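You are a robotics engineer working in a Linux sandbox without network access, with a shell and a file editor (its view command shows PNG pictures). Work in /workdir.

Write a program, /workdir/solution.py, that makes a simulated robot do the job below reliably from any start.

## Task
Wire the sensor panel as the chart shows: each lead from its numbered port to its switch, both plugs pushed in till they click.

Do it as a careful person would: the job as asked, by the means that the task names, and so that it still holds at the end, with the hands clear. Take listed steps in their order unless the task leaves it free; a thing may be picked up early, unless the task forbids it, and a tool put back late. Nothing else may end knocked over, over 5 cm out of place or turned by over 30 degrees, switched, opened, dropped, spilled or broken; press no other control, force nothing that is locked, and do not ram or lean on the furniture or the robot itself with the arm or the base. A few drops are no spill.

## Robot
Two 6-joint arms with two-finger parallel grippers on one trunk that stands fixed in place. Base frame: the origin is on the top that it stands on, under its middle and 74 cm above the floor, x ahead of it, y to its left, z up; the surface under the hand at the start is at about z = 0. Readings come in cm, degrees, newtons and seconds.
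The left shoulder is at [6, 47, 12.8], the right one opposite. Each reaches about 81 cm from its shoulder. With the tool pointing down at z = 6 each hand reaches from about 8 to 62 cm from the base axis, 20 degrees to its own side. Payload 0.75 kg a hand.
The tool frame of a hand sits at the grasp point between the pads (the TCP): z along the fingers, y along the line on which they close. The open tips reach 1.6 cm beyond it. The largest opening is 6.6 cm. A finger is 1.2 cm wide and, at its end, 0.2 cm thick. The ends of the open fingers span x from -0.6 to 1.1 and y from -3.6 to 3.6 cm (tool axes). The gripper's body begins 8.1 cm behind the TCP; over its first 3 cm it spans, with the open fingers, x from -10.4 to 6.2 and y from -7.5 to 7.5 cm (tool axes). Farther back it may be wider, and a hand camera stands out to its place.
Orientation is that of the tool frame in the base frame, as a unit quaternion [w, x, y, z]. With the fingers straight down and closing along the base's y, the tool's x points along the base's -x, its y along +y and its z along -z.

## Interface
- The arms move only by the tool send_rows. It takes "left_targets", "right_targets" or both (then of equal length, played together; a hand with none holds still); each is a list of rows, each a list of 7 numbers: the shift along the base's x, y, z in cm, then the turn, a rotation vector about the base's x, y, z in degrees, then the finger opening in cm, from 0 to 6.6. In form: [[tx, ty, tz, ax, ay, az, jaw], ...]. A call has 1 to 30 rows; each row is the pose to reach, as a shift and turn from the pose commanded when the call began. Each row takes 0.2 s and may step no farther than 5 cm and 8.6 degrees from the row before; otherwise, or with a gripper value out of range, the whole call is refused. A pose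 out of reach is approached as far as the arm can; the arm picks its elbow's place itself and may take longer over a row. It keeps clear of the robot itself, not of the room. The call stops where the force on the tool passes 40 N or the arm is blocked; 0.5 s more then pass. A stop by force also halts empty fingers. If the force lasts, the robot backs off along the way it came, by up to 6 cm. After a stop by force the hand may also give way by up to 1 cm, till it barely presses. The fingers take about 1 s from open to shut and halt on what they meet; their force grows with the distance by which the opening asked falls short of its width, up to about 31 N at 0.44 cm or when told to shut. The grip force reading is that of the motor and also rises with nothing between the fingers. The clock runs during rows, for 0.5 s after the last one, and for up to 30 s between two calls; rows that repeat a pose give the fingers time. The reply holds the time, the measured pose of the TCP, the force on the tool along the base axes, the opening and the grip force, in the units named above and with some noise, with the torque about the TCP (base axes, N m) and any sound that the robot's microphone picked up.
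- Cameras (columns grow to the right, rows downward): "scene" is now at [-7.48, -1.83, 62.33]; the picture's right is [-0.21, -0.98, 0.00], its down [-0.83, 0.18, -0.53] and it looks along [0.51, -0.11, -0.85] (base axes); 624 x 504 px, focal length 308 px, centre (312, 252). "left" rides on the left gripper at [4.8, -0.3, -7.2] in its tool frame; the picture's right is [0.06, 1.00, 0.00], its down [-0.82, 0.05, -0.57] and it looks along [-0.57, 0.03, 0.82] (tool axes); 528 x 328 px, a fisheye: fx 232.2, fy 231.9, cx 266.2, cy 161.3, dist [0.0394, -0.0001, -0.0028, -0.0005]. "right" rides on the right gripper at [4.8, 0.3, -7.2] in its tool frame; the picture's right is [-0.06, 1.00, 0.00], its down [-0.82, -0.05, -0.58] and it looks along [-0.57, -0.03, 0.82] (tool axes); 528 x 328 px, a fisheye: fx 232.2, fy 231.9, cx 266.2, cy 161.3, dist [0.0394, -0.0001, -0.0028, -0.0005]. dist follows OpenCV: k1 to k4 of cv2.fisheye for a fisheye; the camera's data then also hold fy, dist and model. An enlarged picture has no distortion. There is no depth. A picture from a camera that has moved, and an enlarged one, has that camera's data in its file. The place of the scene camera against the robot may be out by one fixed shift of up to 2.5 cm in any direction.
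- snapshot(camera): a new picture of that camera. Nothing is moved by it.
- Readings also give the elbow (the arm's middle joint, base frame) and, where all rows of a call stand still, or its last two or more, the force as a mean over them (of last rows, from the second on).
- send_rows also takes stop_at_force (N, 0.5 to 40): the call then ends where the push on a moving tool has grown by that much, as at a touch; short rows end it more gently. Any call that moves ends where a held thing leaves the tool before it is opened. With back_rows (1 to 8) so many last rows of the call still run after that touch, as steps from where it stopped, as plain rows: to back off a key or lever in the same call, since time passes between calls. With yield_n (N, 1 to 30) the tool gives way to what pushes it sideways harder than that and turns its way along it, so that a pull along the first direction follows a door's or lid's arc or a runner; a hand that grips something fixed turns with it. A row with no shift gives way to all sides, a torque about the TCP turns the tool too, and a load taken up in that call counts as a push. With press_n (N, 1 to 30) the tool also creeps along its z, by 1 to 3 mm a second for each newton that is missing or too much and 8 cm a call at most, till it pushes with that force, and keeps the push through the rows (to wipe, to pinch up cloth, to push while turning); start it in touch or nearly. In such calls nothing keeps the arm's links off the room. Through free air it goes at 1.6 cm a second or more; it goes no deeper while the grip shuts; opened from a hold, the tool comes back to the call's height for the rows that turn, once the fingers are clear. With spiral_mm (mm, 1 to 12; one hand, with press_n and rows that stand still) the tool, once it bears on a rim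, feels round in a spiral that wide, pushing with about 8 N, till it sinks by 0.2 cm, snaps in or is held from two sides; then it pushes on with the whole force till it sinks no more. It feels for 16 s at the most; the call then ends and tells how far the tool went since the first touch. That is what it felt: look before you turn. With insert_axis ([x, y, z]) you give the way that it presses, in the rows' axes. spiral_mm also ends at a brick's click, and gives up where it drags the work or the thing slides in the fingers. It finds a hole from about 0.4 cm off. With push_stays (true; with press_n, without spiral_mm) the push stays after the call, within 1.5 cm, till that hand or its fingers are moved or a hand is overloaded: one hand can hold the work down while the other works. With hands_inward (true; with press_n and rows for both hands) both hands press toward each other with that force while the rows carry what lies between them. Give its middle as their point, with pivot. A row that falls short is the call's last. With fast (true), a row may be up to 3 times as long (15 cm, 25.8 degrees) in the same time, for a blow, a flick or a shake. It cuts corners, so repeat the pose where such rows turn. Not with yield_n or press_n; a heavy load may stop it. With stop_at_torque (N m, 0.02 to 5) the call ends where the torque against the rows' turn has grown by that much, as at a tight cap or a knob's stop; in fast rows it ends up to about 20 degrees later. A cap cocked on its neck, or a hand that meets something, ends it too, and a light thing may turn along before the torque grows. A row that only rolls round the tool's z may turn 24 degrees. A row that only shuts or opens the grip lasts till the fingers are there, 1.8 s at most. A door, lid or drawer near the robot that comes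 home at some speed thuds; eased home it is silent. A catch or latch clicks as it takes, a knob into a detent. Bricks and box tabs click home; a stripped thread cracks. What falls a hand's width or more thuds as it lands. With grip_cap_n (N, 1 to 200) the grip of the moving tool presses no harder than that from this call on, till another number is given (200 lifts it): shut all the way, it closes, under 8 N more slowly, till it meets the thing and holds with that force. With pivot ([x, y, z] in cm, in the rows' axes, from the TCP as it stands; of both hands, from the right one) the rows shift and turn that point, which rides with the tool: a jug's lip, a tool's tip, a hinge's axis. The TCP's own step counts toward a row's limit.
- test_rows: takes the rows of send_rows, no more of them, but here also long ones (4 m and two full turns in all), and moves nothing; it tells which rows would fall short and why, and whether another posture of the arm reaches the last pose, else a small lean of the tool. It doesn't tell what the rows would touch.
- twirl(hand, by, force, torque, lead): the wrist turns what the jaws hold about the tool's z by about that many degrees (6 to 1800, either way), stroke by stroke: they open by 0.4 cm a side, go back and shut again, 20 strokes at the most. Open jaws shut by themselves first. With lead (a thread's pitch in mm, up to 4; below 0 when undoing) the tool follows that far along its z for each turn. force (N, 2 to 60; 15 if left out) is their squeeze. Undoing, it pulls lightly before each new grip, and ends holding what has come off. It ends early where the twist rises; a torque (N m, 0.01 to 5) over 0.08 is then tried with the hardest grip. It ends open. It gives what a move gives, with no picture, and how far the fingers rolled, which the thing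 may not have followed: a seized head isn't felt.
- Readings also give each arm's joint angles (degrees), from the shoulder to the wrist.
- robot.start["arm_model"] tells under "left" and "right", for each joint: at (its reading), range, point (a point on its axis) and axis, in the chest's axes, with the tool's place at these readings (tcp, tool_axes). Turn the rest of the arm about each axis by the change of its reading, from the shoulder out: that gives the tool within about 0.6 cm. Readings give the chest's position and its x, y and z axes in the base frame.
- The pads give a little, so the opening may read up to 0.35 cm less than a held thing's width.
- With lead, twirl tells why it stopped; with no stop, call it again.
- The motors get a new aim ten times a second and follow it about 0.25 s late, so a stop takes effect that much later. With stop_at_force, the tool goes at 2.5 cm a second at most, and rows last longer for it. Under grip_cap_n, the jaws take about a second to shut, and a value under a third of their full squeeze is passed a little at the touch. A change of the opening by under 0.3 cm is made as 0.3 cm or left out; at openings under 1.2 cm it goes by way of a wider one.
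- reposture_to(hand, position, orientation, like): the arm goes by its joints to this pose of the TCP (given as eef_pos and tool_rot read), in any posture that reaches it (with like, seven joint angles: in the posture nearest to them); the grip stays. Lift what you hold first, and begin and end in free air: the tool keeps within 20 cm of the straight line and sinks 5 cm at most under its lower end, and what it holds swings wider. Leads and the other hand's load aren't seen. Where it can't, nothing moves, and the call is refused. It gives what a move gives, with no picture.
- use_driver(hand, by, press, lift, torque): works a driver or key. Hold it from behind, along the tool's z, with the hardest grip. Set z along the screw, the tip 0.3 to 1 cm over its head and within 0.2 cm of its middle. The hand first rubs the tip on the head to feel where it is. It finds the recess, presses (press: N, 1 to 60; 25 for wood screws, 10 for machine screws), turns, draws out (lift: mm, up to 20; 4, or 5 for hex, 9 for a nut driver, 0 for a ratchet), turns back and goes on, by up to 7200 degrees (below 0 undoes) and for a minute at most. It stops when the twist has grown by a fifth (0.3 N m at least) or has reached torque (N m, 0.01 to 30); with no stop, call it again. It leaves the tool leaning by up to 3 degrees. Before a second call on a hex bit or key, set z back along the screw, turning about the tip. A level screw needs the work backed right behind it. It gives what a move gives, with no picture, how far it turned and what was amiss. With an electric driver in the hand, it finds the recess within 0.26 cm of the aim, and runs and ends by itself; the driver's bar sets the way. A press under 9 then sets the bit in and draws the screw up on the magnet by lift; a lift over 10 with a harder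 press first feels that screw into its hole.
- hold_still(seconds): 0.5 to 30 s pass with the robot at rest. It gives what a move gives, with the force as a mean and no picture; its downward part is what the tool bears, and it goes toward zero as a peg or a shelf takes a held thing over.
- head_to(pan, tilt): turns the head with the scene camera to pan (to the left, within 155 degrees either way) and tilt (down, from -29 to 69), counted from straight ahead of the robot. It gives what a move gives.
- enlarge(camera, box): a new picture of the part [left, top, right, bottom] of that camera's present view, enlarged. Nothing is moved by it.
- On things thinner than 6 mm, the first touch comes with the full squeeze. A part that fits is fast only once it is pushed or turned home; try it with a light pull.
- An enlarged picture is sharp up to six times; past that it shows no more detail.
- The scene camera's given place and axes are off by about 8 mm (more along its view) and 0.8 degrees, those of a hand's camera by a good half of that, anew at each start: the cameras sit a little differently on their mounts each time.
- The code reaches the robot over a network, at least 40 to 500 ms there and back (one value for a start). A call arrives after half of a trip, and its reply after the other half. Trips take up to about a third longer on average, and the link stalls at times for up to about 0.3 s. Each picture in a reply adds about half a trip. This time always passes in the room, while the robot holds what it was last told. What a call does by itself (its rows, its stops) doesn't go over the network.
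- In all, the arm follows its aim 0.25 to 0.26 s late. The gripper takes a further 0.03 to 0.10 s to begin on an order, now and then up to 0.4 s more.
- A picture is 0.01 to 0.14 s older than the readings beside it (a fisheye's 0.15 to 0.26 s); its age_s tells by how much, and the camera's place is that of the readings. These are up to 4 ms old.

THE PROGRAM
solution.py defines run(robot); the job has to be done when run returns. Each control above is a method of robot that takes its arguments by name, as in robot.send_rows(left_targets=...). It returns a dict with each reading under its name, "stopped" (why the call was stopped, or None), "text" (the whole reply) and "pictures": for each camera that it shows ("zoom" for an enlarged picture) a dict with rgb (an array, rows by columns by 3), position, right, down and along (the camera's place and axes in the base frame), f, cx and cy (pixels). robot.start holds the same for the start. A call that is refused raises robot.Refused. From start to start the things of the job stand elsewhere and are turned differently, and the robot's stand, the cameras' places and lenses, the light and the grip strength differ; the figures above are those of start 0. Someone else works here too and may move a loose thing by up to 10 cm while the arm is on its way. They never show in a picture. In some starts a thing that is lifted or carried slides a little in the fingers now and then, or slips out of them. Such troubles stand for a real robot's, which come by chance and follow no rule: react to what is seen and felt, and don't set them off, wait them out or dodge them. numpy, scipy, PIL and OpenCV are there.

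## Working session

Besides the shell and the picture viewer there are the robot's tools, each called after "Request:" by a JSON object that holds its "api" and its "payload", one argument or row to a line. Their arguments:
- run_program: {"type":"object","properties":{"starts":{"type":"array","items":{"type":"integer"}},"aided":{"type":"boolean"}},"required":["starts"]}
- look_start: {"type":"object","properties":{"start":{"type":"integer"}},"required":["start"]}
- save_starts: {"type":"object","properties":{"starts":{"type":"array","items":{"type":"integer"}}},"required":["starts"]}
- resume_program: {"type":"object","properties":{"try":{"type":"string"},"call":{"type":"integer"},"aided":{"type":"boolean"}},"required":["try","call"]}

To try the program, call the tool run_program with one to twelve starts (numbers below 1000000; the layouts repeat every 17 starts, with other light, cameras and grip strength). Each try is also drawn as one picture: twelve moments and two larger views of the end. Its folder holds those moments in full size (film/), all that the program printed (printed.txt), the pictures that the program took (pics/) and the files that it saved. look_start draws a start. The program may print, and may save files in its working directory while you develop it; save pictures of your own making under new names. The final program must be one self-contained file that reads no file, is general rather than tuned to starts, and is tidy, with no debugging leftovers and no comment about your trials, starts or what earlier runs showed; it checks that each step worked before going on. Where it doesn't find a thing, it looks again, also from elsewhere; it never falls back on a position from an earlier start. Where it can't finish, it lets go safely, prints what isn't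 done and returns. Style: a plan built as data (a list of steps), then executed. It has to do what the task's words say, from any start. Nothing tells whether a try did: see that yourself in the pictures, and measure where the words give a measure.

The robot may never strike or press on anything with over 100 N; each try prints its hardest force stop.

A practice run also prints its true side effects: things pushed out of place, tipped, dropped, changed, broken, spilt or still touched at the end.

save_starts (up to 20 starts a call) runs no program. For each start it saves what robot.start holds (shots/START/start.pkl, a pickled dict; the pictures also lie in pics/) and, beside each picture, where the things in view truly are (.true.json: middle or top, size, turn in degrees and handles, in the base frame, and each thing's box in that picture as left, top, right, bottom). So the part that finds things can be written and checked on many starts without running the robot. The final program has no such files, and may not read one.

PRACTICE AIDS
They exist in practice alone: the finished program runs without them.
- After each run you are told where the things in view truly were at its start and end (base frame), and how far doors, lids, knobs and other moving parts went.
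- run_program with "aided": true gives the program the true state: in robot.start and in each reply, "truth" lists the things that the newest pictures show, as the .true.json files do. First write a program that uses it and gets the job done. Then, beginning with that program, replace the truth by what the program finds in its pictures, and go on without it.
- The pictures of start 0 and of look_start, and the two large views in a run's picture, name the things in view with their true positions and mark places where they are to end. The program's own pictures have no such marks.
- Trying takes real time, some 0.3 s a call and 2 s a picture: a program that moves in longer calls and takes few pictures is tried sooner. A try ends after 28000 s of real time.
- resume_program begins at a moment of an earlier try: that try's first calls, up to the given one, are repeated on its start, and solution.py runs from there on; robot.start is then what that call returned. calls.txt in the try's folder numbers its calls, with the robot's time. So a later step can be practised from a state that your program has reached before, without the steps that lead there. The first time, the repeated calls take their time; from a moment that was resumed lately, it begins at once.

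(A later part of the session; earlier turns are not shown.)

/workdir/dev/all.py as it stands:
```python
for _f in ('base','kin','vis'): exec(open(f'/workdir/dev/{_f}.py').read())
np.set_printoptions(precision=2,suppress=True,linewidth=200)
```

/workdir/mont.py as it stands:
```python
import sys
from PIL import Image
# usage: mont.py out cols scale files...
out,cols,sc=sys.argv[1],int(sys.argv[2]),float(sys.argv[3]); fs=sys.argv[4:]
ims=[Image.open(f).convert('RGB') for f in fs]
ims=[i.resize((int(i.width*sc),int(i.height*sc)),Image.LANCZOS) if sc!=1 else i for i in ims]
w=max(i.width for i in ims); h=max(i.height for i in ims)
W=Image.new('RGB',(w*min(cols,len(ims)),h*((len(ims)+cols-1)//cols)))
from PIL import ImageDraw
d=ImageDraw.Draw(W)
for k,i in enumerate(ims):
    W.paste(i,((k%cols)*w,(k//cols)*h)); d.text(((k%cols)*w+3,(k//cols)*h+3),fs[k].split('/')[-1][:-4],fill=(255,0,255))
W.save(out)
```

```bash
cd /workdir && cat src/f_job.py
```

```text
# ---------------------------------------------------------------- the job

class Job:
    """What is known of the bench, and the actions that the plan is made of."""

    def __init__(self, robot):
        self.robot = robot
        self.hands = [Hand(robot, side) for side in SHOULDERS]
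        self.scene = self.panel = None
        self.scene_shift = np.zeros(3)
        self.wiring, self.loose, self.litter = {}, {}, {}
        self.carried = None

    # ------------------------------------------------------------ moving about

    def travel(self, hand, p, R, jaw=None):
        def clear(p, R):
            return p[2] > 8 and (self.panel is None or self.panel.clearance(gripper_points(p, R, WIDE)) > room)

        room = 0.0
        if self.panel:
            room = min(2, *(self.panel.clearance(gripper_points(*pose, WIDE)) - 0.3 for pose in ((hand.p, hand.R), (p, R))))
        hand.follow(route(hand.side, hand.joints, inverse(hand.side, p, R), clear), jaw)

    def rise(self, hand):
        if hand.p[2] < TRAVEL_HEIGHT - 2:
            hand.glide(lifted(self.panel, hand.p, TRAVEL_HEIGHT), hand.R, 2)

    def park(self):
        """Both hands open and out at the sides, where they hide nothing."""
        for hand in sorted(self.hands, key=lambda hand: hand.p[2]):
            home = np.array([30, np.sign(SHOULDERS[hand.side][1]) * 49, 27])
            if length(hand.p - home) > 4 or hand.width < WIDE - 0.5:
                self.rise(hand)
                self.travel(hand, home, tool(0, 0), WIDE)

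    def let_go(self):
        """After trouble: set down what is in the hand and get clear."""
        for hand in self.hands:
            if hand.jaw < 1 and hand.width > 0.3:
                hand.relax()
                if hand.p[2] > 3:
                    hand.glide(hand.p - np.clip(12 - self.panel.gap(hand.p), 0, None) * self.panel.normal, hand.R)
                    hand.glide(np.r_[hand.p[:2], 2.6], hand.R)
            if hand.jaw < 1:
                hand.set_jaw(2.6)
        self.park()

    # ------------------------------------------------------------ looking

    def zoom(self, low, high):
        """An enlarged picture from the head of a box in the room."""
        uv = self.scene.pixel(box_corners(low, high) - self.scene_shift)
        box = np.clip([uv.min(0), uv.max(0)], 0, self.scene.size).ravel()
        return View(self.robot.enlarge(camera="scene", box=[int(b) for b in box])["pictures"]["zoom"], self.scene_shift)

    def turn_head(self, attempt):
        pan, tilt = [(0, 56), (0, 49), (12, 58), (-12, 58), (0, 63)][attempt % 5]
        self.robot.head_to(pan=pan, tilt=tilt)
        self.scene = View(self.robot.snapshot(camera="scene")["pictures"]["scene"])

    def calibrate(self, attempt):
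        self.park()
        for hand in self.hands:
            for lean in (0, -15, 15):
                if lean:
                    self.travel(hand, hand.p, tool(0, lean))
                if hand.calibrate():
                    break
        return True

    def read_panel(self, attempt):
        """Find the sockets, and read from the chart which two belong to each lead."""
        self.turn_head(attempt)
        yellow = cv2.morphologyEx(self.scene.mask("yellow").astype(np.uint8), cv2.MORPH_OPEN, np.ones((3, 3)))
        count, _, sizes, centres = cv2.connectedComponentsWithStats(yellow)
        if count < 2:
            raise Trouble("the panel's hub isn't in view")
        hub = self.scene.hit(centres[1 + np.argmax(sizes[1:, cv2.CC_STAT_AREA])], 7 * UP)
        found, normal = find_sockets([self.zoom(hub + [-8, a, -4], hub + [6, b, 5]) for a, b in ((-4, 30), (-36, 2))], hub)
        labels = [socket_label(view, centre, normal) for centre, view in found]
        rows = read_chart(self.zoom(hub + [10, -30, -7], hub + [22, 30, 29]), hub + [18, 0, 12])
        colours, ports, switches = zip(*rows)
        ports = match_labels(ports, {k: form for k, (port, form) in enumerate(labels) if port})
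        switches = match_labels(switches, {k: form for k, (port, form) in enumerate(labels) if not port})
        self.wiring = {colour: sorted(pair) for colour, *pair in zip(colours, ports, switches)}
        self.panel = Panel(np.array([centre for centre, _ in found]), normal)
        note("wiring", self.wiring, self.panel.sockets[0], heading_of(normal))
        return True

    def measure_panel(self, attempt):
        """Correct the head camera's place by what the hands' cameras see of the panel."""
        sockets, normal = self.panel.sockets, self.panel.normal
        for hand in self.hands:
            socket = int(np.argmin(np.abs(sockets[:, 1] - 0.2 * SHOULDERS[hand.side][1])))
            R = tool(heading_of(normal), LEAN)
            self.travel(hand, lifted(self.panel, sockets[socket] - 11 * normal, TRAVEL_HEIGHT), R)
            hand.glide(hand.p - 4 * UP, R)
            self.locate(hand, socket, 2.5)
            self.park()
        shift = np.mean([hand.panel_shift for hand in self.hands], 0) * [1, 1, 0]
        self.scene_shift, self.panel.sockets = self.scene_shift + shift, sockets + shift
        for hand in self.hands:
            hand.panel_shift = hand.panel_shift - shift
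        note("scene shift", self.scene_shift)
        return True

    def locate(self, hand, socket, spread):
        """A socket's centre as this hand sees it, told from the others by the pattern of the free ones."""
        panel = self.panel
        expected = panel.sockets + hand.panel_shift
        view = hand.look(expected[socket] + box_corners([0, -8 - spread, -2], [0, 8 + spread, 2]))
        rings = [fit_ring(view, hole, panel.normal, 3) for hole in find_holes(view, expected[socket])]
        seen = np.reshape([centre for centre, _, share in rings if share > 0.55], (-1, 3))
        free = expected[[k for k in range(len(expected)) if k not in panel.plugged]]
        ways = []
        for shift in (seen[:, None] - free).reshape(-1, 3):
            misses = np.abs((seen[:, None] - free - shift) @ panel.left).min(1)
            nearest = np.argmin(np.linalg.norm(seen - shift - expected[socket], axis=1) + 99 * (misses > 0.8))
            shift = seen[nearest] - free[np.argmin(np.abs((seen[nearest] - free - shift) @ panel.left))]
            ways.append((3 * np.sum(misses > 0.8) + (length(shift) / spread) ** 2 / 2, length(shift), shift.tolist()))
        note("  locate", hand.side, socket, len(seen), len(rings), sorted({(round(w[0], 1), *np.round(w[2], 1).tolist()) for w in ways})[:2])
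        if not ways or min(ways)[1] > 2.5 * spread:
            raise Trouble("the socket isn't where it was expected")
        hand.panel_shift = hand.panel_shift + min(ways)[2]
        return panel.sockets[socket] + hand.panel_shift

    def survey(self, attempt=0):
        """Find all loose plugs and where the leads lie, and see that the plugged ones are still in."""
        self.park()
        if attempt >= 2:
            self.turn_head(attempt)
        panel = self.panel
        front = panel.sockets[:, 0].max()
        views = [self.zoom([2, a, 0], [front + 4, b, 6]) for a, b in ((-5, 54), (-54, 5))]
        bodies = {k: panel.sockets[k] - np.outer(np.linspace(1.6, 3.6, 8), panel.normal) for k in panel.plugged}
        for k, body in bodies.items():
            shares = [sample(cv2.dilate(view.mask(panel.plugged[k]).astype(np.float32), disc(0.5 * view.scale(body[0]))), view.pixel(body)).mean()
                      for view in views if view.inside(view.pixel(body)).all()]
            if shares and max(shares) < 0.35:
                print(f"The {panel.plugged.pop(k)} plug has come out of its socket.")
        for colour in self.wiring:
            found, points = [], []
            for view in views:
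                taken = np.reshape([view.hit(view.pixel(bodies[k][4]), RADIUS * UP) for k in panel.plugged], (-1, 3))

                def on_top(p):
                    return (panel.gap(p) > -9) & ~panel.hides(view.position, p)

                found += lying_plugs(view, colour, lambda p: on_top(p) & (np.linalg.norm(p[:, None] - taken, axis=-1).min(1, initial=9) > 1.7))
                p = view.hit(np.argwhere(depth_in(view.mask(colour)) > 1)[:, ::-1], 0.4 * UP)
                points.append(p[on_top(p), :2])
            self.litter[colour] = np.unique(np.round(np.vstack(points) / 0.4), axis=0) * 0.4
            ends = []
            for plug in sorted(found, key=lambda plug: -plug.score):
                if plug.score > 0.7 and all(length(plug.at(GRIP) - end.at(GRIP)) > 2 for end in ends):
                    ends.append(plug)
            missing = sum(k not in panel.plugged for k in self.wiring[colour])
            self.loose[colour] = sorted(ends[:missing], key=lambda plug: -plug.origin[1])
        note("survey", {c[0]: [(*np.round(p.at(GRIP)[:2]).astype(int).tolist(), round(heading_of(p.axis)), round(p.score, 2)) for p in e] for c, e in self.loose.items() if e})
        return True

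    def other_leads(self, colour):
        return np.vstack([points for other, points in self.litter.items() if other != colour])

    def look_at_held(self, hand, colour, held, also=()):
        """The held plug's pose in the hand, and the view that shows it."""
        if hand.width < 1:
            raise Trouble(f"the {colour} plug has slipped out")
        guess = hand.in_room(held)
        view = hand.look([guess.at(-3.6), guess.at(TIP + 0.3), *also])
        held = hand.in_hand(fit_plug(view, colour, guess, held=True))
        note("   held", held.origin, held.axis, round(held.score, 2), "w", hand.width)
        return held, view

    # ------------------------------------------------------------ handling

    def pick(self, colour, plug, grasp):
        """Take a lying plug and lift it; gives its pose in the hand."""
        hand, panel = grasp.hand, self.panel
        note("pick", colour, hand.side, grasp.skew, grasp.lean, grasp.roll, round(grasp.cost, 1), "gap", round(panel.gap(plug.at(GRIP)), 1))
        p, R = grasp.pose(plug)
        self.travel(hand, lifted(panel, p, TRAVEL_HEIGHT), R, WIDE)
        hand.glide(lifted(panel, p, 8.0), R)
        hand.learn_sag()
        view = hand.look(plug.at(GRIP) + box_corners([-4.5, -4.5, 0], [4.5, 4.5, 0]))
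        found = lying_plugs(view, colour, lambda points: np.linalg.norm(points - plug.at(GRIP), axis=1) < 4.5)
        if not found or found[0].score < 0.5:
            raise Trouble(f"the {colour} plug isn't where it was")
        seen = fit_plug(view, colour, found[0])
        shift = (seen.at(GRIP) - plug.at(GRIP)) * [1, 1, 0]
        note("   seen", seen.origin, round(heading_of(seen.axis)), round(pitch_of(seen.axis)), round(found[0].score, 2), round(seen.score, 2), "shift", shift)
        if length(shift) > 3 or seen.axis @ plug.axis < 0.9:
            raise Trouble(f"the {colour} plug has moved")
        p, R = grasp.pose(seen)
        if leeway(inverse(hand.side, p, R)) < 0:
            grasp = best_grasp(panel, hand, seen, shift)
            if grasp is None:
                raise Trouble(f"the {colour} plug is out of reach")
            p, R = grasp.pose(seen)
        over = unit(UP - R[2, 1] * R[:, 1])
        hand.prepare(p, R, -over)
        hand.place(p + 2.6 * over, R, 4.0, share=1)
        view = hand.look([seen.at(s) + side * across(seen.axis)[0] for s in (-4.5, 2.5) for side in (-2, 2)])
        seen = fit_plug(view, colour, seen)
        note("   seen", seen.origin, round(heading_of(seen.axis)), round(pitch_of(seen.axis)), round(seen.score, 2))
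        if seen.score < 0.3:
            raise Trouble(f"the {colour} plug isn't where it was")
        along, opening = best_hold(view, colour, seen, grasp)
        p, R = grasp.pose(seen, along)
        hand.place(p + 1.5 * over, R, opening)
        hand.glide(p, R, 0.5)
        note("   down", hand.p - p, "z", hand.p[2])
        hand.set_jaw(0)
        note("   shut", hand.width, hand.p - p)
        if hand.width < 1:
            raise Trouble(f"the fingers missed the {colour} plug")
        if panel.gap(hand.p) < 6:
            hand.glide(lifted(panel, hand.p, hand.p[2] + 0.6), hand.R, 1)
        self.rise(hand)
        hand.learn_sag()
        return self.look_at_held(hand, colour, usual_hold(grasp, along))[0]

    def lay_down(self, hand, colour, held, near, far_end, taker=None):
        """Lay the held plug on a free spot near a given pose, where the taker can grasp it squarely."""
        panel, litter = self.panel, self.other_leads(colour)
        spots = []
        for gap, y, heading in product(range(11, 28, 2), range(-39, 40, 3), range(-135, 136, 15)):
            middle = np.array([panel.sockets[:, 0].mean() - gap, y, RADIUS])
            span = (middle - far_end) * [1, 1, 0]
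            if length(span) < LEAD_SPAN + 3 and middle[0] > 11:
                bend = abs(wrap(heading - heading_of(span)))
                cost = length(middle - near.at(GRIP)) / 8 + (wrap(heading - heading_of(near.axis)) / 60) ** 2 + (bend / 70) ** 2
                spots.append((cost, Plug(middle - GRIP * level(heading), level(heading))))
        best, dearest = None, np.inf
        for cost, spot in sorted(spots, key=lambda spot: spot[0]):
            if cost >= dearest:
                break
            p, R = pose_for(held, spot)
            cost += crowding(litter, spot)
            if cost < dearest:
                cost += pose_cost(panel, hand.side, p, R, 3.0)
            for skew in (0, -15, 15) if taker else ():
                if cost < dearest:
                    cost += pose_cost(panel, taker.side, *Grasp(taker, skew, LEAN, 0).pose(spot), 3.0)
            if cost < dearest:
                best, dearest = (p, R), cost
        if best is None:
            raise Trouble(f"no place to lay the {colour} plug")
        p, R = best
        note("lay", p, round(heading_of(R @ held.axis)), round(dearest, 1))
        self.travel(hand, lifted(panel, p, TRAVEL_HEIGHT), R)
        hand.glide(p + 2 * UP, R)
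        hand.learn_sag()
        hand.glide(p + 0.3 * UP, R, 0.6)
        hand.set_jaw(2.8)
        self.rise(hand)

    def drag(self, colour, plug, stuck):
        """Draw a lead's far end out from the panel by pulling on the end that can be taken."""
        grasp = self.easiest_grasp(plug)
        if grasp is None:
            raise Trouble(f"neither end of the {colour} lead can be taken")
        hand, panel = grasp.hand, self.panel
        held = self.pick(colour, plug, grasp)
        twist = np.clip(hand.joints[5], -110, 110)
        poses = []
        for x, y, (height, span) in product(range(13, 32, 2), range(-44, 45, 2), ((22, 41), (28, 36))):
            p = np.array([x, y, height], float)
            R = tool(heading_of(p - SHOULDERS[hand.side]) - twist, LEAN)
            away = (p - stuck) * [1, 1, 0]
            if away[1] * (plug.origin - stuck)[1] > 0 and leeway(inverse(hand.side, p, R)) > 2:
                poses.append((length(away) - span, -unit(away) @ panel.normal, p, R))
        poses = [pose for pose in poses if panel.clearance(gripper_points(*pose[2:], 2)) > 3]
        slack = max(poses, key=lambda pose: pose[1] - 0.1 * max(pose[0], 0))
        taut = max(poses, key=lambda pose: min(pose[0] * pose[1], 8) - 0.25 * abs(pose[0]))
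        note("drag", stuck, slack[:3], taut[:3])
        for _, _, p, R in (slack, taut):
            self.travel(hand, p, R)
        far_end = stuck + max(taut[0], 0) * unit((hand.p - stuck) * [1, 1, 0])
        held = self.look_at_held(hand, colour, held)[0]
        self.lay_down(hand, colour, held, Plug(np.r_[hand.p[:2], RADIUS], unit((hand.p - far_end) * [1, 1, 0])), far_end)

    def line_up(self, hand, colour, held, centre, roll):
        """Bring the pin close before the hole; gives the pose at which it would touch."""
        normal = self.panel.normal
        p, R = pose_for(held, Plug(centre - (TIP + 2.5) * normal, normal), roll)
        hand.prepare(p, R, normal)
        hand.place(p, R, share=1)
        for step, gap in enumerate((1.0, 0.45, 0.3, 0.3, 0.3, 0.3)):
            held, view = self.look_at_held(hand, colour, held, [centre + 2 * UP])
            if step < 2:
                holes = view.hit(view.pixel(find_holes(view, centre)), centre, normal)
                centre = min([*holes, centre + 1e-3], key=lambda hole: length(hole - centre) or 1.2) if len(holes) else centre
                centre, normal, share = fit_ring(view, centre, normal, 5)
                R = pose_for(held, Plug(centre, normal), roll)[1]
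            else:
                centre, _, share = fit_ring(view, centre, normal, 0.1, (0, 181))
            if held.score < 0.35 or share < 0.45:
                raise Trouble("the pin or the socket can't be seen well")
            miss = centre - hand.in_room(held).at(TIP)
            aside = miss - (miss @ normal) * normal
            note("   ring", centre, round(heading_of(normal), 1), round(pitch_of(normal), 1), round(share, 2), "miss", round(miss @ normal, 2), aside)
            if step >= 2 and (length(aside) < 0.03 + 0.02 * step or step == 5):
                return held, centre, hand.p + aside + (miss @ normal) * self.panel.normal, R
            hand.place(centre - gap * normal - R @ held.at(TIP), R)

    def push_home(self, hand, held, touch, R):
        """Push straight in with a growing force; tells whether the plug clicked home."""
        normal = self.panel.normal
        hand.glide(touch, R, 0.15)
        offset, steer = hand.sag + hand.way * BAND / 2, np.zeros(6)
        for force in range(2, 25, 2):
            depth = (hand.p - touch) @ normal
            if force > 8 and depth < 0.15:
                break
            line = inverse(hand.side, touch + depth * normal, R)
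            steer -= 0.3 * (hand.joints - line)
            load = joint_torques(hand.side, line, held.at(GRIP), force * normal) / STIFFNESS
            aim = inverse(hand.side, touch + (depth + 0.2) * normal, R) + offset + load + steer
            try:
                hand.play([(hand.aim + aim) / 2, aim, aim])
            except Trouble as trouble:
                note("   ", trouble)
                break
            note("   push", force, hand.p - touch, turn_vector(hand.R @ R.T), hand.clicked)
            if hand.clicked:
                break
        clicked = hand.clicked
        hand.relax()
        return clicked

    def insert(self, hand, colour, held, socket, roll):
        panel = self.panel
        note("insert", colour, socket, hand.side, roll)
        p, R = pose_for(held, Plug(panel.sockets[socket] + hand.panel_shift - (TIP + 5) * panel.normal, panel.normal), roll)
        self.travel(hand, lifted(panel, p, TRAVEL_HEIGHT), R)
        hand.glide(p + 2.5 * UP, R)
        hand.learn_sag()
        centre = self.locate(hand, socket, 1.0)
        for _ in range(3):
            held, centre, touch, R = self.line_up(hand, colour, held, centre, roll)
            if self.push_home(hand, held, touch, R):
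                panel.plugged[socket] = colour
                hand.set_jaw(2.1)
                hand.glide(hand.p - 3 * hand.R[:, 2], hand.R, 1)
                self.rise(hand)
                return
            self.look_at_held(hand, colour, held, [centre + 2 * UP])
            hand.glide(touch - 2 * panel.normal, R, 0.5)
        raise Trouble(f"the {colour} plug didn't click in")

    # ------------------------------------------------------------ steps

    def easiest_grasp(self, plug):
        grasps = [best_grasp(self.panel, hand, plug) for hand in self.hands]
        return min(filter(None, grasps), key=lambda grasp: grasp.cost, default=None)

    def far_end(self, colour, plug):
        """Where the lead's other end is: in its socket, lying, or hidden where the lead is last seen."""
        known = [self.panel.sockets[k] - 4 * self.panel.normal for k in self.wiring[colour] if k in self.panel.plugged]
        known += [end.at(GRIP) for end in self.loose[colour] if end is not plug]
        return known[0] if known else np.r_[max(self.litter[colour], key=lambda p: length(p - plug.origin[:2])), RADIUS]

    def best_hand(self, socket):
        return min(self.hands, key=lambda hand: best_entry(self.panel, hand, socket))

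    def move_end(self, colour, plug, socket):
        """Put one end of a lead where it can be taken squarely for its socket."""
        grasp = self.easiest_grasp(plug)
        others = [end for end in self.loose[colour] if end is not plug]
        if grasp and (grasp.cost < 9 or not others):
            held = self.pick(colour, plug, grasp)
            self.lay_down(grasp.hand, colour, held, plug, self.far_end(colour, plug), self.best_hand(socket))
        elif others:
            self.drag(colour, others[0], plug.at(GRIP))
        else:
            raise Trouble(f"the {colour} plug can't be taken where it lies")

    def cramped(self, plug):
        """Whether a plug lies so close to the panel that the gripper can't take it squarely."""
        p, R = Grasp(None, 0, LEAN, 0).pose(plug)
        return self.panel.gap(p) < 12 and self.panel.clearance(gripper_points(p, R, 3)) < 0.3

    def draw_out(self, attempt, colour):
        """Get both ends of a lead away from the panel's face."""
        self.survey(attempt // 2)
        ends = self.loose[colour]
        if not ends:
            raise Trouble(f"no {colour} plug is in view")
        if len(ends) == 1:
            self.drag(colour, ends[0], self.far_end(colour, ends[0]))
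            return False
        cramped = [(plug, socket) for plug, socket in zip(ends, self.wiring[colour]) if self.cramped(plug)]
        if cramped:
            self.move_end(colour, *min(cramped, key=lambda end: self.panel.gap(end[0].at(GRIP))))
        return not cramped

    def plug_in(self, attempt, colour, socket):
        """Bring one end of a lead into its socket."""
        self.survey(attempt // 2)
        if socket in self.panel.plugged:
            return True
        ends = self.loose[colour]
        if not ends:
            raise Trouble(f"no {colour} plug is in view")
        plug = ends[0 if socket == self.wiring[colour][0] else -1]
        ways = []
        for hand in self.hands:
            grasp = best_grasp(self.panel, hand, plug)
            if grasp:
                ways.append((grasp.cost + best_entry(self.panel, hand, socket)[0], grasp))
        cost, grasp = min(ways, key=lambda way: way[0], default=(np.inf, None))
        if cost > best_entry(self.panel, self.best_hand(socket), socket)[0] + 6 + attempt:
            self.move_end(colour, plug, socket)
            return False
        held = self.pick(colour, plug, grasp)
        cost, roll = best_entry(self.panel, grasp.hand, socket, held)
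        if held.score < 0.45 or grasp.hand.width > 1.5 or cost == np.inf:
            self.lay_down(grasp.hand, colour, usual_hold(grasp), plug, self.far_end(colour, plug), self.best_hand(socket))
            return False
        self.insert(grasp.hand, colour, held, socket, roll)
        return True

    def open_sockets(self):
        return [(colour, socket) for colour, pair in self.wiring.items() for socket in pair if socket not in self.panel.plugged]


# ---------------------------------------------------------------- the plan

FIRST_STEPS = [(Job.calibrate,), (Job.read_panel,), (Job.measure_panel,), (Job.survey,)]


def wiring_steps(job):
    """Draw out the leads that lie at the panel, then plug in lead by lead, the nearest first, and check."""
    def distance(colour):
        return np.mean([job.panel.gap(end.origin) for end in job.loose[colour]] or 0)

    def pull(colour, socket):
        ends = job.loose[colour]
        other = ends[-1 if socket == job.wiring[colour][0] else 0] if ends else None
        return length(job.panel.sockets[socket] - other.origin) if other else 0

    todo = sorted(job.open_sockets(), key=lambda item: (distance(item[0]), item[0], pull(*item)))
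    untouched = [colour for colour in sorted(job.wiring, key=distance, reverse=True) if colour not in job.panel.plugged.values()]
    return ([(Job.draw_out, colour) for colour in untouched if len(job.loose[colour]) < 2 or any(map(job.cramped, job.loose[colour]))]
            + [(Job.plug_in, *item) for item in todo] + [(Job.survey,)])


def execute(job, plan, attempts=6):
    """Do each step till it reports that it is done; gives the steps that never did."""
    failed = []
    for step in plan:
        action, *arguments = step
        for attempt in range(attempts):
            note("==", action.__name__, *arguments, attempt)
            try:
                if action(job, attempt, *arguments):
                    break
            except (Trouble, job.robot.Refused) as trouble:
                print(f"{action.__name__}: {trouble}")
                note("!!", trouble)
                recover(job)
        else:
            failed.append(step)
    return failed


def recover(job):
    for _ in range(3):
        try:
            return job.let_go()
        except (Trouble, job.robot.Refused) as trouble:
            print(f"let_go: {trouble}")
            note("!!", trouble)


def run(robot):
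    job = Job(robot)
    for step in FIRST_STEPS:
        if execute(job, [step]):
            print(f"Nothing is wired: {step[0].__name__} failed.")
            return
    for _ in range(3):
        if job.open_sockets():
            execute(job, wiring_steps(job))
    recover(job)
    for colour, socket in job.open_sockets():
        print(f"Not done: the {colour} lead isn't in socket {socket + 1} from the left.")
    if not job.open_sockets():
        print("All leads are plugged in as the chart shows.")
```

```bash
cd /workdir && ls runs/017_start0 && cat runs/017_start0/log.txt | cut -c1-220 | head -150; cat pics.py; cat src/all.py src/dev.py; ls dev
```

```text
calls.txt
film
film.png
log.txt
pics
printed.txt
solution.py
[0] == calibrate 0
[3] calibrate left [-0.73  0.2  -0.09] 1.0
[4] calibrate right [ 0.18  0.35 -0.46] 0.73
[4] == read_panel 0
[9] likeness [0.57 0.99 0.63 0.98 0.59 0.99 0.72 0.98 0.74 0.98]
[9] likeness [0.18 0.99 0.31 0.99 0.16 0.91 0.27 0.91 0.27 0.95]
[9] wiring {'orange': [1, 2], 'yellow': [0, 4], 'green': [3, 7], 'blue': [6, 8], 'purple': [5, 9]} [38.6  15.85  5.  ] -0.16
[9] == measure_panel 0
[12]   locate left 1 3 4 [(np.float64(3.0), 0.4, -0.3, -0.2), (np.float64(7.6), 0.3, 7.5, -0.3)]
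[17]   locate right 4 3 4 [(np.float64(0.1), -0.8, -0.7, -0.2), (np.float64(3.6), -0.8, 2.6, -0.1)]
[19] scene shift [-0.2  -0.47  0.  ]
[19] == survey 0
[21] survey {'o': [(30, 25, 89, 0.98), (31, -22, -92, 0.98)], 'y': [(13, 17, 84, 0.99), (8, -29, -97, 0.99)], 'g': [(34, 8, 79, 0.96), (33, -38, -91, 0.97)], 'b': [(19, 23, 88, 1.0), (18, -24, -92, 0.99)], 'p': [(26, 4, 
[21] == draw_out orange 0
[23] survey {'o': [(30, 25, 90, 0.98), (31, -22, -93, 0.98)], 'y': [(13, 17, 84, 0.99), (8, -29, -97, 0.99)], 'g': [(34, 8, 79, 0.96), (33, -38, -91, 0.97)], 'b': [(19, 23, 88, 1.0), (18, -24, -92, 1.0)], 'p': [(26, 4, 8
[23] pick orange right 10 28 8 2.3 gap 7.4
[26]    seen [ 30.6  -23.03   0.57] -95 -2 1.0 0.84 shift [-0.17 -0.06 -0.  ]
[27]    place [-0.14 -0.1  -0.06] [-0.07  0.52 -0.34] sag [-0.15 -1.14  0.12 -0.15 -1.58 -0.22]
[28]    seen [ 30.75 -23.18   0.53] -95 -2 0.86
[28]    hold [ 0.04 -1.3   2.95]
[29]    place [0.09 0.07 0.11] [-0.11 -0.13  0.46] sag [-0.19 -1.14  0.22 -0.02 -1.65 -0.07]
[30]    down [0.02 0.08 0.07] z 1.92
[31]    shut 1.29 [0.07 0.02 0.05]
[33]    held [-1.02 -0.13  2.07] [-0.89 -0.02  0.46] 0.71 w 1.29
[33] lay [ 27.28 -11.44   2.07] -75 1.5
[38] == draw_out orange 1
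[41] survey {'o': [(21, 26, 131, 0.99), (32, -16, -84, 0.96)], 'y': [(13, 17, 84, 0.99), (8, -29, -97, 0.99)], 'g': [(39, 13, 72, 0.75), (31, -33, -97, 0.96)], 'b': [(19, 23, 91, 1.0), (18, -24, -91, 1.0)], 'p': [(26, 4,
[41] pick orange right 20 35 8 2.9 gap 6.3
[44]    seen [ 31.77 -17.62   0.46] -85 -2 1.0 0.82 shift [-0.4 -0.1 -0. ]
[45]    place [ 0.01 -0.12 -0.21] [-0.01  0.03 -0.22] sag [-0.28 -1.18 -0.19  0.11 -1.12 -0.34]
[46]    seen [ 31.97 -17.79   0.45] -85 -2 0.84
[46]    hold [ 0.23 -1.8   2.66]
[47]    place [0.11 0.08 0.06] [ 0.03 -0.1   0.16] sag [-0.26 -1.21 -0.07  0.18 -1.14 -0.25]
[48]    down [0.02 0.11 0.17] z 1.95
[49]    shut 1.22 [0.1  0.07 0.14]
[50]    ** ['stopped in row 3 (right hand): the held thing left the tool; the commanded pose is now the measured one']
[50] !! the right hand stopped: stopped in row 3 (right hand): the held thing left the tool; the commanded pose is now the measured one
[53] == draw_out orange 2
[55] survey {'o': [(44, 29, 69, 0.97), (31, -16, -86, 0.98)], 'y': [(13, 17, 84, 0.99), (8, -29, -97, 0.99)], 'g': [(39, 13, 72, 0.83), (32, -33, -92, 0.96)], 'b': [(19, 23, 91, 1.0), (18, -24, -91, 1.0)], 'p': [(26, 4, 
[55] pick orange right 10 28 8 1.7 gap 7.3
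[58]    seen [ 30.87 -17.55   0.56] -88 -2 1.0 0.81 shift [-0.24 -0.04 -0.  ]
[59]    place [ 0.19 -0.17 -0.07] [ 0.1   0.11 -0.43] sag [ 0.22 -0.41 -0.28 -0.07  0.07 -0.16]
[60]    seen [ 30.97 -17.53   0.77] -91 3 0.28
[60] !! the orange plug isn't where it was
[62] == draw_out orange 3
[64] survey {'o': [(44, 29, 69, 0.97), (31, -16, -86, 0.98)], 'y': [(13, 17, 84, 0.99), (8, -29, -97, 0.99)], 'g': [(39, 13, 72, 0.83), (32, -33, -92, 0.96)], 'b': [(19, 23, 91, 1.0), (18, -24, -91, 1.0)], 'p': [(26, 4, 
[64] pick orange right 10 28 8 1.8 gap 7.3
[67]    seen [ 30.88 -17.53   0.58] -88 -2 1.0 0.83 shift [-0.23 -0.02 -0.  ]
[68]    place [ 0.2  -0.17  0.01] [ 0.11 -0.37 -0.37] sag [ 0.16 -0.28 -0.54  0.31  0.18 -0.74]
[69]    seen [ 30.97 -17.32   0.88] -88 -3 0.36
[69]    hold [ 0.06 -1.3   2.95]
[70]    place [-0.02  0.09 -0.11] [0.2  0.39 0.56] sag [ 0.17 -0.31 -0.55  0.2   0.36 -0.4 ]
[71]    down [-0.    0.02  0.04] z 2.26
[72]    shut 1.29 [ 0.02 -0.01 -0.03]
[74]    held [-1.14 -0.29  2.36] [-0.89 -0.1   0.44] 0.7 w 1.29
[74] drag [44.02 28.55  0.7 ] (-1.5082811649041687, np.float64(0.6315517588132388), array([19., -2., 22.])) (14.942222932208281, np.float64(0.5523136194225468), array([ 13., -18.,  22.]))
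[77]    held [-1.   -0.26  2.33] [-0.89 -0.08  0.44] 0.69 w 1.26
[77] lay [ 15.25 -17.35   2.34] -75 1.3
[82] == draw_out orange 4
[87] survey {'o': [(32, 11, 32, 0.97), (16, -18, -37, 0.99)], 'y': [(13, 18, 83, 0.99), (8, -29, -97, 1.0)], 'g': [(22, 8, 50, 0.98), (31, -30, -33, 0.99)], 'b': [(19, 23, 91, 0.99), (19, -24, -88, 1.0)], 'p': [(27, 4, 8
[87] == draw_out green 0
[89] survey {'o': [(32, 11, 32, 0.97), (16, -18, -36, 0.99)], 'y': [(13, 18, 84, 0.99), (8, -29, -96, 1.0)], 'g': [(22, 8, 50, 0.98), (31, -30, -33, 0.98)], 'b': [(19, 23, 91, 0.99), (19, -24, -89, 1.0)], 'p': [(27, 4, 8
[89] == plug_in green 7 0
[91] survey {'o': [(32, 11, 32, 0.97), (16, -18, -36, 0.99)], 'y': [(13, 18, 84, 0.99), (8, -29, -96, 1.0)], 'g': [(22, 8, 50, 0.98), (31, -30, -33, 0.99)], 'b': [(19, 23, 91, 0.99), (19, -24, -89, 1.0)], 'p': [(27, 4, 8
[91] pick green right 0 28 0 0.0 gap 7.6
[94]    seen [ 31.7  -30.73   0.61] -33 -2 0.99 0.79 shift [-0.11 -0.41 -0.  ]
[95]    place [-0.02 -0.12  0.02] [-0.23  0.02 -0.15] sag [ 0.43  0.05  0.11 -0.99 -0.42  1.02]
[96]    seen [ 31.79 -30.84   0.67] -33 -2 0.8
[96]    hold [ 0.  -1.3  2.7]
[97]    place [-0.06 -0.03  0.  ] [0.18 0.19 0.23] sag [ 0.5   0.16  0.02 -1.12 -0.3   1.27]
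[98]    down [-0.05 -0.05 -0.03] z 1.86
[99]    shut 1.29 [-0.02 -0.11 -0.05]
[101]    held [-0.91 -0.05  1.84] [-0.88  0.    0.47] 0.67 w 1.29
[101] insert green 7 right 0
[104]   locate right 7 1 3 [(np.float64(0.2), 0.6, -0.3, 0.0), (np.float64(25.4), 0.6, 7.1, 0.0)]
[105]    place [-0.    0.12 -0.05] [0.42 0.39 0.07] sag [ 0.82 -0.24  0.69 -3.34 -0.36  3.34]
[106]    held [-0.92  0.    1.85] [-0.88 -0.    0.47] 0.72 w 1.29
[106]    ring [ 38.49 -26.63   4.98] -0.6 -0.9 1.0 miss 2.71 [ 0.   -0.29  0.23]
[107]    place [-0.01 -0.07 -0.01] [-0.31 -0.05 -0.18] sag [ 0.76 -0.27  0.7  -3.19 -0.54  3.15]
[108]    held [-0.89 -0.01  1.89] [-0.89 -0.    0.46] 0.7 w 1.29
[108]    ring [ 38.41 -26.64   5.06] 4.9 -30.9 0.54 miss 0.76 [0.29 0.03 0.49]
[109]    place [ 0.12 -0.46 -0.27] [-2.36  0.06 -1.62] sag [ 0.61 -0.67  0.93 -2.2  -1.03  1.74]
[110]    held [-0.94  0.    1.93] [-0.89 -0.    0.46] 0.74 w 1.29
[110] !! the pin or the socket can't be seen well
[116] == plug_in green 7 1
[118] survey {'o': [(32, 10, 17, 0.96), (15, -19, -35, 0.93)], 'y': [(13, 18, 85, 0.99), (8, -29, -96, 1.0)], 'g': [(21, 9, 62, 0.98), (25, -30, -28, 0.98)], 'b': [(19, 23, 88, 0.99), (20, -24, -85, 1.0)], 'p': [(27, 4, 
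[118] pick green right 0 28 0 0.0 gap 13.5
[121]    seen [ 25.46 -31.49   0.79] -31 -6 0.99 0.78 shift [-0.45 -0.55  0.  ]
[122]    place [-0.06 -0.19 -0.1 ] [-0.17  0.36 -0.49] sag [ 0.76  0.19  0.06 -1.28 -0.44  1.46]
[123]    seen [ 25.68 -31.87   0.72] -32 -3 0.81
[123]    hold [ 0.01 -1.3   2.7 ]
[124]    place [0.03 0.   0.07] [ 0.26 -0.31  0.33] sag [ 0.73  0.37 -0.07 -1.09 -0.3   1.4 ]
[125]    down [-0.04 -0.01  0.09] z 2.04
[126]    shut 1.29 [-0.04 -0.03  0.03]
[128]    held [-0.97 -0.05  2.  ] [-0.88  0.01  0.47] 0.69 w 1.29
[128] insert green 7 right 0
[131]   locate right 7 1 2 [(np.float64(19.0), 5.0, 3.0, -2.0), (np.float64(21.5), 5.0, -3.7, -2.0)]
[131] !! the socket isn't where it was expected
[137] == plug_in green 7 2
[139] survey {'o': [(32, 10, 18, 0.96), (15, -20, -37, 0.77)], 'y': [(13, 18, 82, 0.99), (7, -29, -98, 1.0)], 'g': [(21, 9, 60, 0.98), (26, -28, -14, 0.97)], 'b': [(19, 23, 87, 0.99), (20, -23, -80, 0.9)], 'p': [(27, 4, 
[139] pick green right 0 28 0 0.0 gap 11.8
[142]    seen [ 27.38 -28.37   0.81] -15 -7 0.99 0.74 shift [-0.31 -0.35  0.  ]
[143]    place [-0.   -0.23 -0.13] [-0.23  0.41 -0.27] sag [ 0.99  0.17  0.06 -1.8  -0.33  2.09]
[144]    seen [ 27.56 -28.44   0.94] -15 -7 0.77
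[144]    hold [ 0.02 -1.3   2.7 ]
[145]    place [-0.04  0.18  0.03] [ 0.1  -0.22  0.27] sag [ 0.8   0.14  0.1  -1.65 -0.3   1.91]
[146]    down [-0.12 -0.01  0.01] z 2.28
[147]    shut 1.29 [-0.11 -0.03 -0.03]
[149]    held [-0.98 -0.03  1.9 ] [-0.87  0.    0.49] 0.65 w 1.29
[149] insert green 7 right 0
[152]   locate right 7 0 2 []
[152] !! the socket isn't where it was expected
[158] == plug_in green 7 3
[160] survey {'o': [(32, 11, 17, 0.97), (15, -20, -41, 0.99)], 'y': [(13, 18, 82, 0.99), (7, -29, -98, 1.0)], 'g': [(21, 9, 64, 0.98), (27, -27, -14, 0.96)], 'b': [(19, 23, 87, 0.99), (20, -23, -82, 0.89)], 'p': [(27, 4,
[160] pick green right 0 28 0 0.0 gap 11.7
[163]    seen [ 27.49 -27.46   0.79] -14 -5 0.98 0.75 shift [-0.31 -0.37  0.  ]
[164]    place [ 0.07 -0.15 -0.05] [-0.29  0.26 -0.23] sag [ 0.73  0.08  0.13 -1.5  -0.35  1.67]
[165]    seen [ 27.63 -27.52   0.91] -14 -6 0.77
[165]    hold [ 0.02 -1.3   2.7 ]
[166]    place [-0.06 -0.03  0.03] [-0.01 -0.03  0.17] sag [ 0.69  0.16  0.06 -1.48 -0.35  1.7 ]
[167]    down [-0.02  0.01  0.13] z 2.33
[168]    shut 1.29 [-0.05 -0.05  0.02]
[170]    held [-0.89 -0.01  1.88] [-0.88 -0.01  0.47] 0.68 w 1.29
[170] insert green 7 right 0
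[173]   locate right 7 0 1 []
[173] !! the socket isn't where it was expected
[179] == plug_in green 7 4
[183] survey {'o': [(32, 11, 24, 0.97), (15, -20, -41, 0.98)], 'y': [(13, 18, 83, 0.99), (7, -29, -98, 1.0)], 'g': [(21, 9, 64, 0.98), (26, -27, -14, 0.98)], 'b': [(19, 23, 87, 1.0), (20, -24, -84, 0.91)], 'p': [(27, 4, 
[183] pick green right 0 28 0 0.0 gap 11.8
[186]    seen [ 27.39 -27.84   0.78] -14 -5 0.99 0.76 shift [-0.33 -0.37  0.  ]
[187]    place [-0.15 -0.21 -0.17] [-0.27  0.59 -0.01] sag [ 0.8   0.26 -0.11 -1.85 -0.37  1.95]
[188]    seen [ 27.54 -27.94   0.88] -14 -5 0.81
[188]    hold [ 0.01 -1.3   2.7 ]
[189]    place [0.   0.09 0.01] [0.01 0.   0.35] sag [ 0.77  0.24 -0.08 -1.84 -0.32  2.09]
[190]    down [-0.02  0.01  0.07] z 2.23
[191]    shut 1.29 [-0.05 -0.03 -0.  ]
[193]    held [-0.91 -0.01  1.88] [-0.89 -0.    0.45] 0.65 w 1.29
[193] insert green 7 right 0
[196]   locate right 7 0 3 []
[196] !! the socket isn't where it was expected
[202] == plug_in green 7 5
[206] survey {'o': [(32, 11, 23, 0.97), (15, -20, -42, 0.98)], 'y': [(13, 18, 83, 0.99), (7, -29, -98, 1.0)], 'g': [(21, 9, 64, 0.98), (27, -26, -8, 0.97)], 'b': [(19, 23, 87, 0.99), (20, -23, -83, 0.91)], 'p': [(27, 4, 
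[206] pick green right 0 28 0 0.0 gap 11.5
[209]    seen [ 27.82 -26.94   0.85] -9 -5 0.98 0.74 shift [-0.28 -0.35  0.  ]
[210]    place [-0.12 -0.19 -0.16] [-0.41  0.52 -0.34] sag [ 0.79  0.18  0.14 -2.06 -0.69  2.28]
[211]    seen [ 28.04 -27.06   0.88] -9 -5 0.79
[211]    hold [ 0.02 -1.3   2.7 ]
[212]    place [-0.03  0.08  0.08] [0.31 0.1  0.27] sag [ 0.81  0.3   0.13 -2.23 -0.59  2.53]
[213]    down [-0.06 -0.03  0.08] z 2.24
[214]    shut 1.29 [-0.06 -0.04 -0.02]
import sys,glob,subprocess,json
import numpy as np
from PIL import Image
def folder(r): return (glob.glob(f'/workdir/runs/{r}') or glob.glob(f'/workdir/runs/{r}*'))[0]
def table(r):
    run=folder(r); calls=[int(l.split()[0]) for l in open(run+'/calls.txt') if 'enlarge' in l]
    return dict(zip(calls,sorted(glob.glob(run+'/pics/*_zoom.png'),key=lambda f:int(f.split('/')[-1].split('_')[0]))))
def picture(r,n):
    f=table(r)[n]; j=json.load(open(f[:-4]+'.json')); j['rgb']=np.array(Image.open(f).convert('RGB')); return j
if __name__=='__main__':
    import os,shutil
    if os.path.exists('/workdir/v/a.png'): os.remove('/workdir/v/a.png')
    T=table(sys.argv[1]); fs=[]
    for n in sys.argv[4:]: shutil.copy(T[max(k for k in T if k<=int(n))],f'/workdir/v/{n}.png'); fs.append(f'/workdir/v/{n}.png')
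    subprocess.run(['python3','/workdir/mont.py','/workdir/v/a.png',sys.argv[2],sys.argv[3]]+fs)
    for f in fs: os.remove(f)
import glob as _g
for _f in sorted(_g.glob('/workdir/src/[a-z]_*.py'))+['/workdir/src/dev.py']: exec(compile(open(_f).read(),_f,'exec'))
import pickle, glob, json
np.set_printoptions(precision=2,suppress=True,linewidth=200)
def draw(view,pts,col=(255,0,255),im=None,k=1):
    if im is None: im=cv2.resize(view.rgb,None,fx=k,fy=k,interpolation=cv2.INTER_CUBIC)
    for p in np.reshape(pts,(-1,2)): cv2.circle(im,tuple(np.round(((p+.5)*k-.5)*8).astype(int).tolist()),10,col,-1,cv2.LINE_AA,3)
    return im
def save(n,im): cv2.imwrite(n,np.ascontiguousarray(im[...,::-1]))
LAST=[]
def note(*a): LAST.append(a)
all.py
arm2.py
base.py
e1.py
e2.py
e3.py
e4.py
e5.py
e6.py
e7.py
e8.py
kin.py
t_c.py
t_col.py
t_f.py
t_f2.py
t_g.py
t_j.py
t_k.py
t_m.py
t_p.py
t_p2.py
t_p3.py
t_pl.py
t_plan.py
t_s.py
t_s2.py
t_self.py
t_top.py
t_v.py
t_x.py
vis.py
x1.py
x2.py
```

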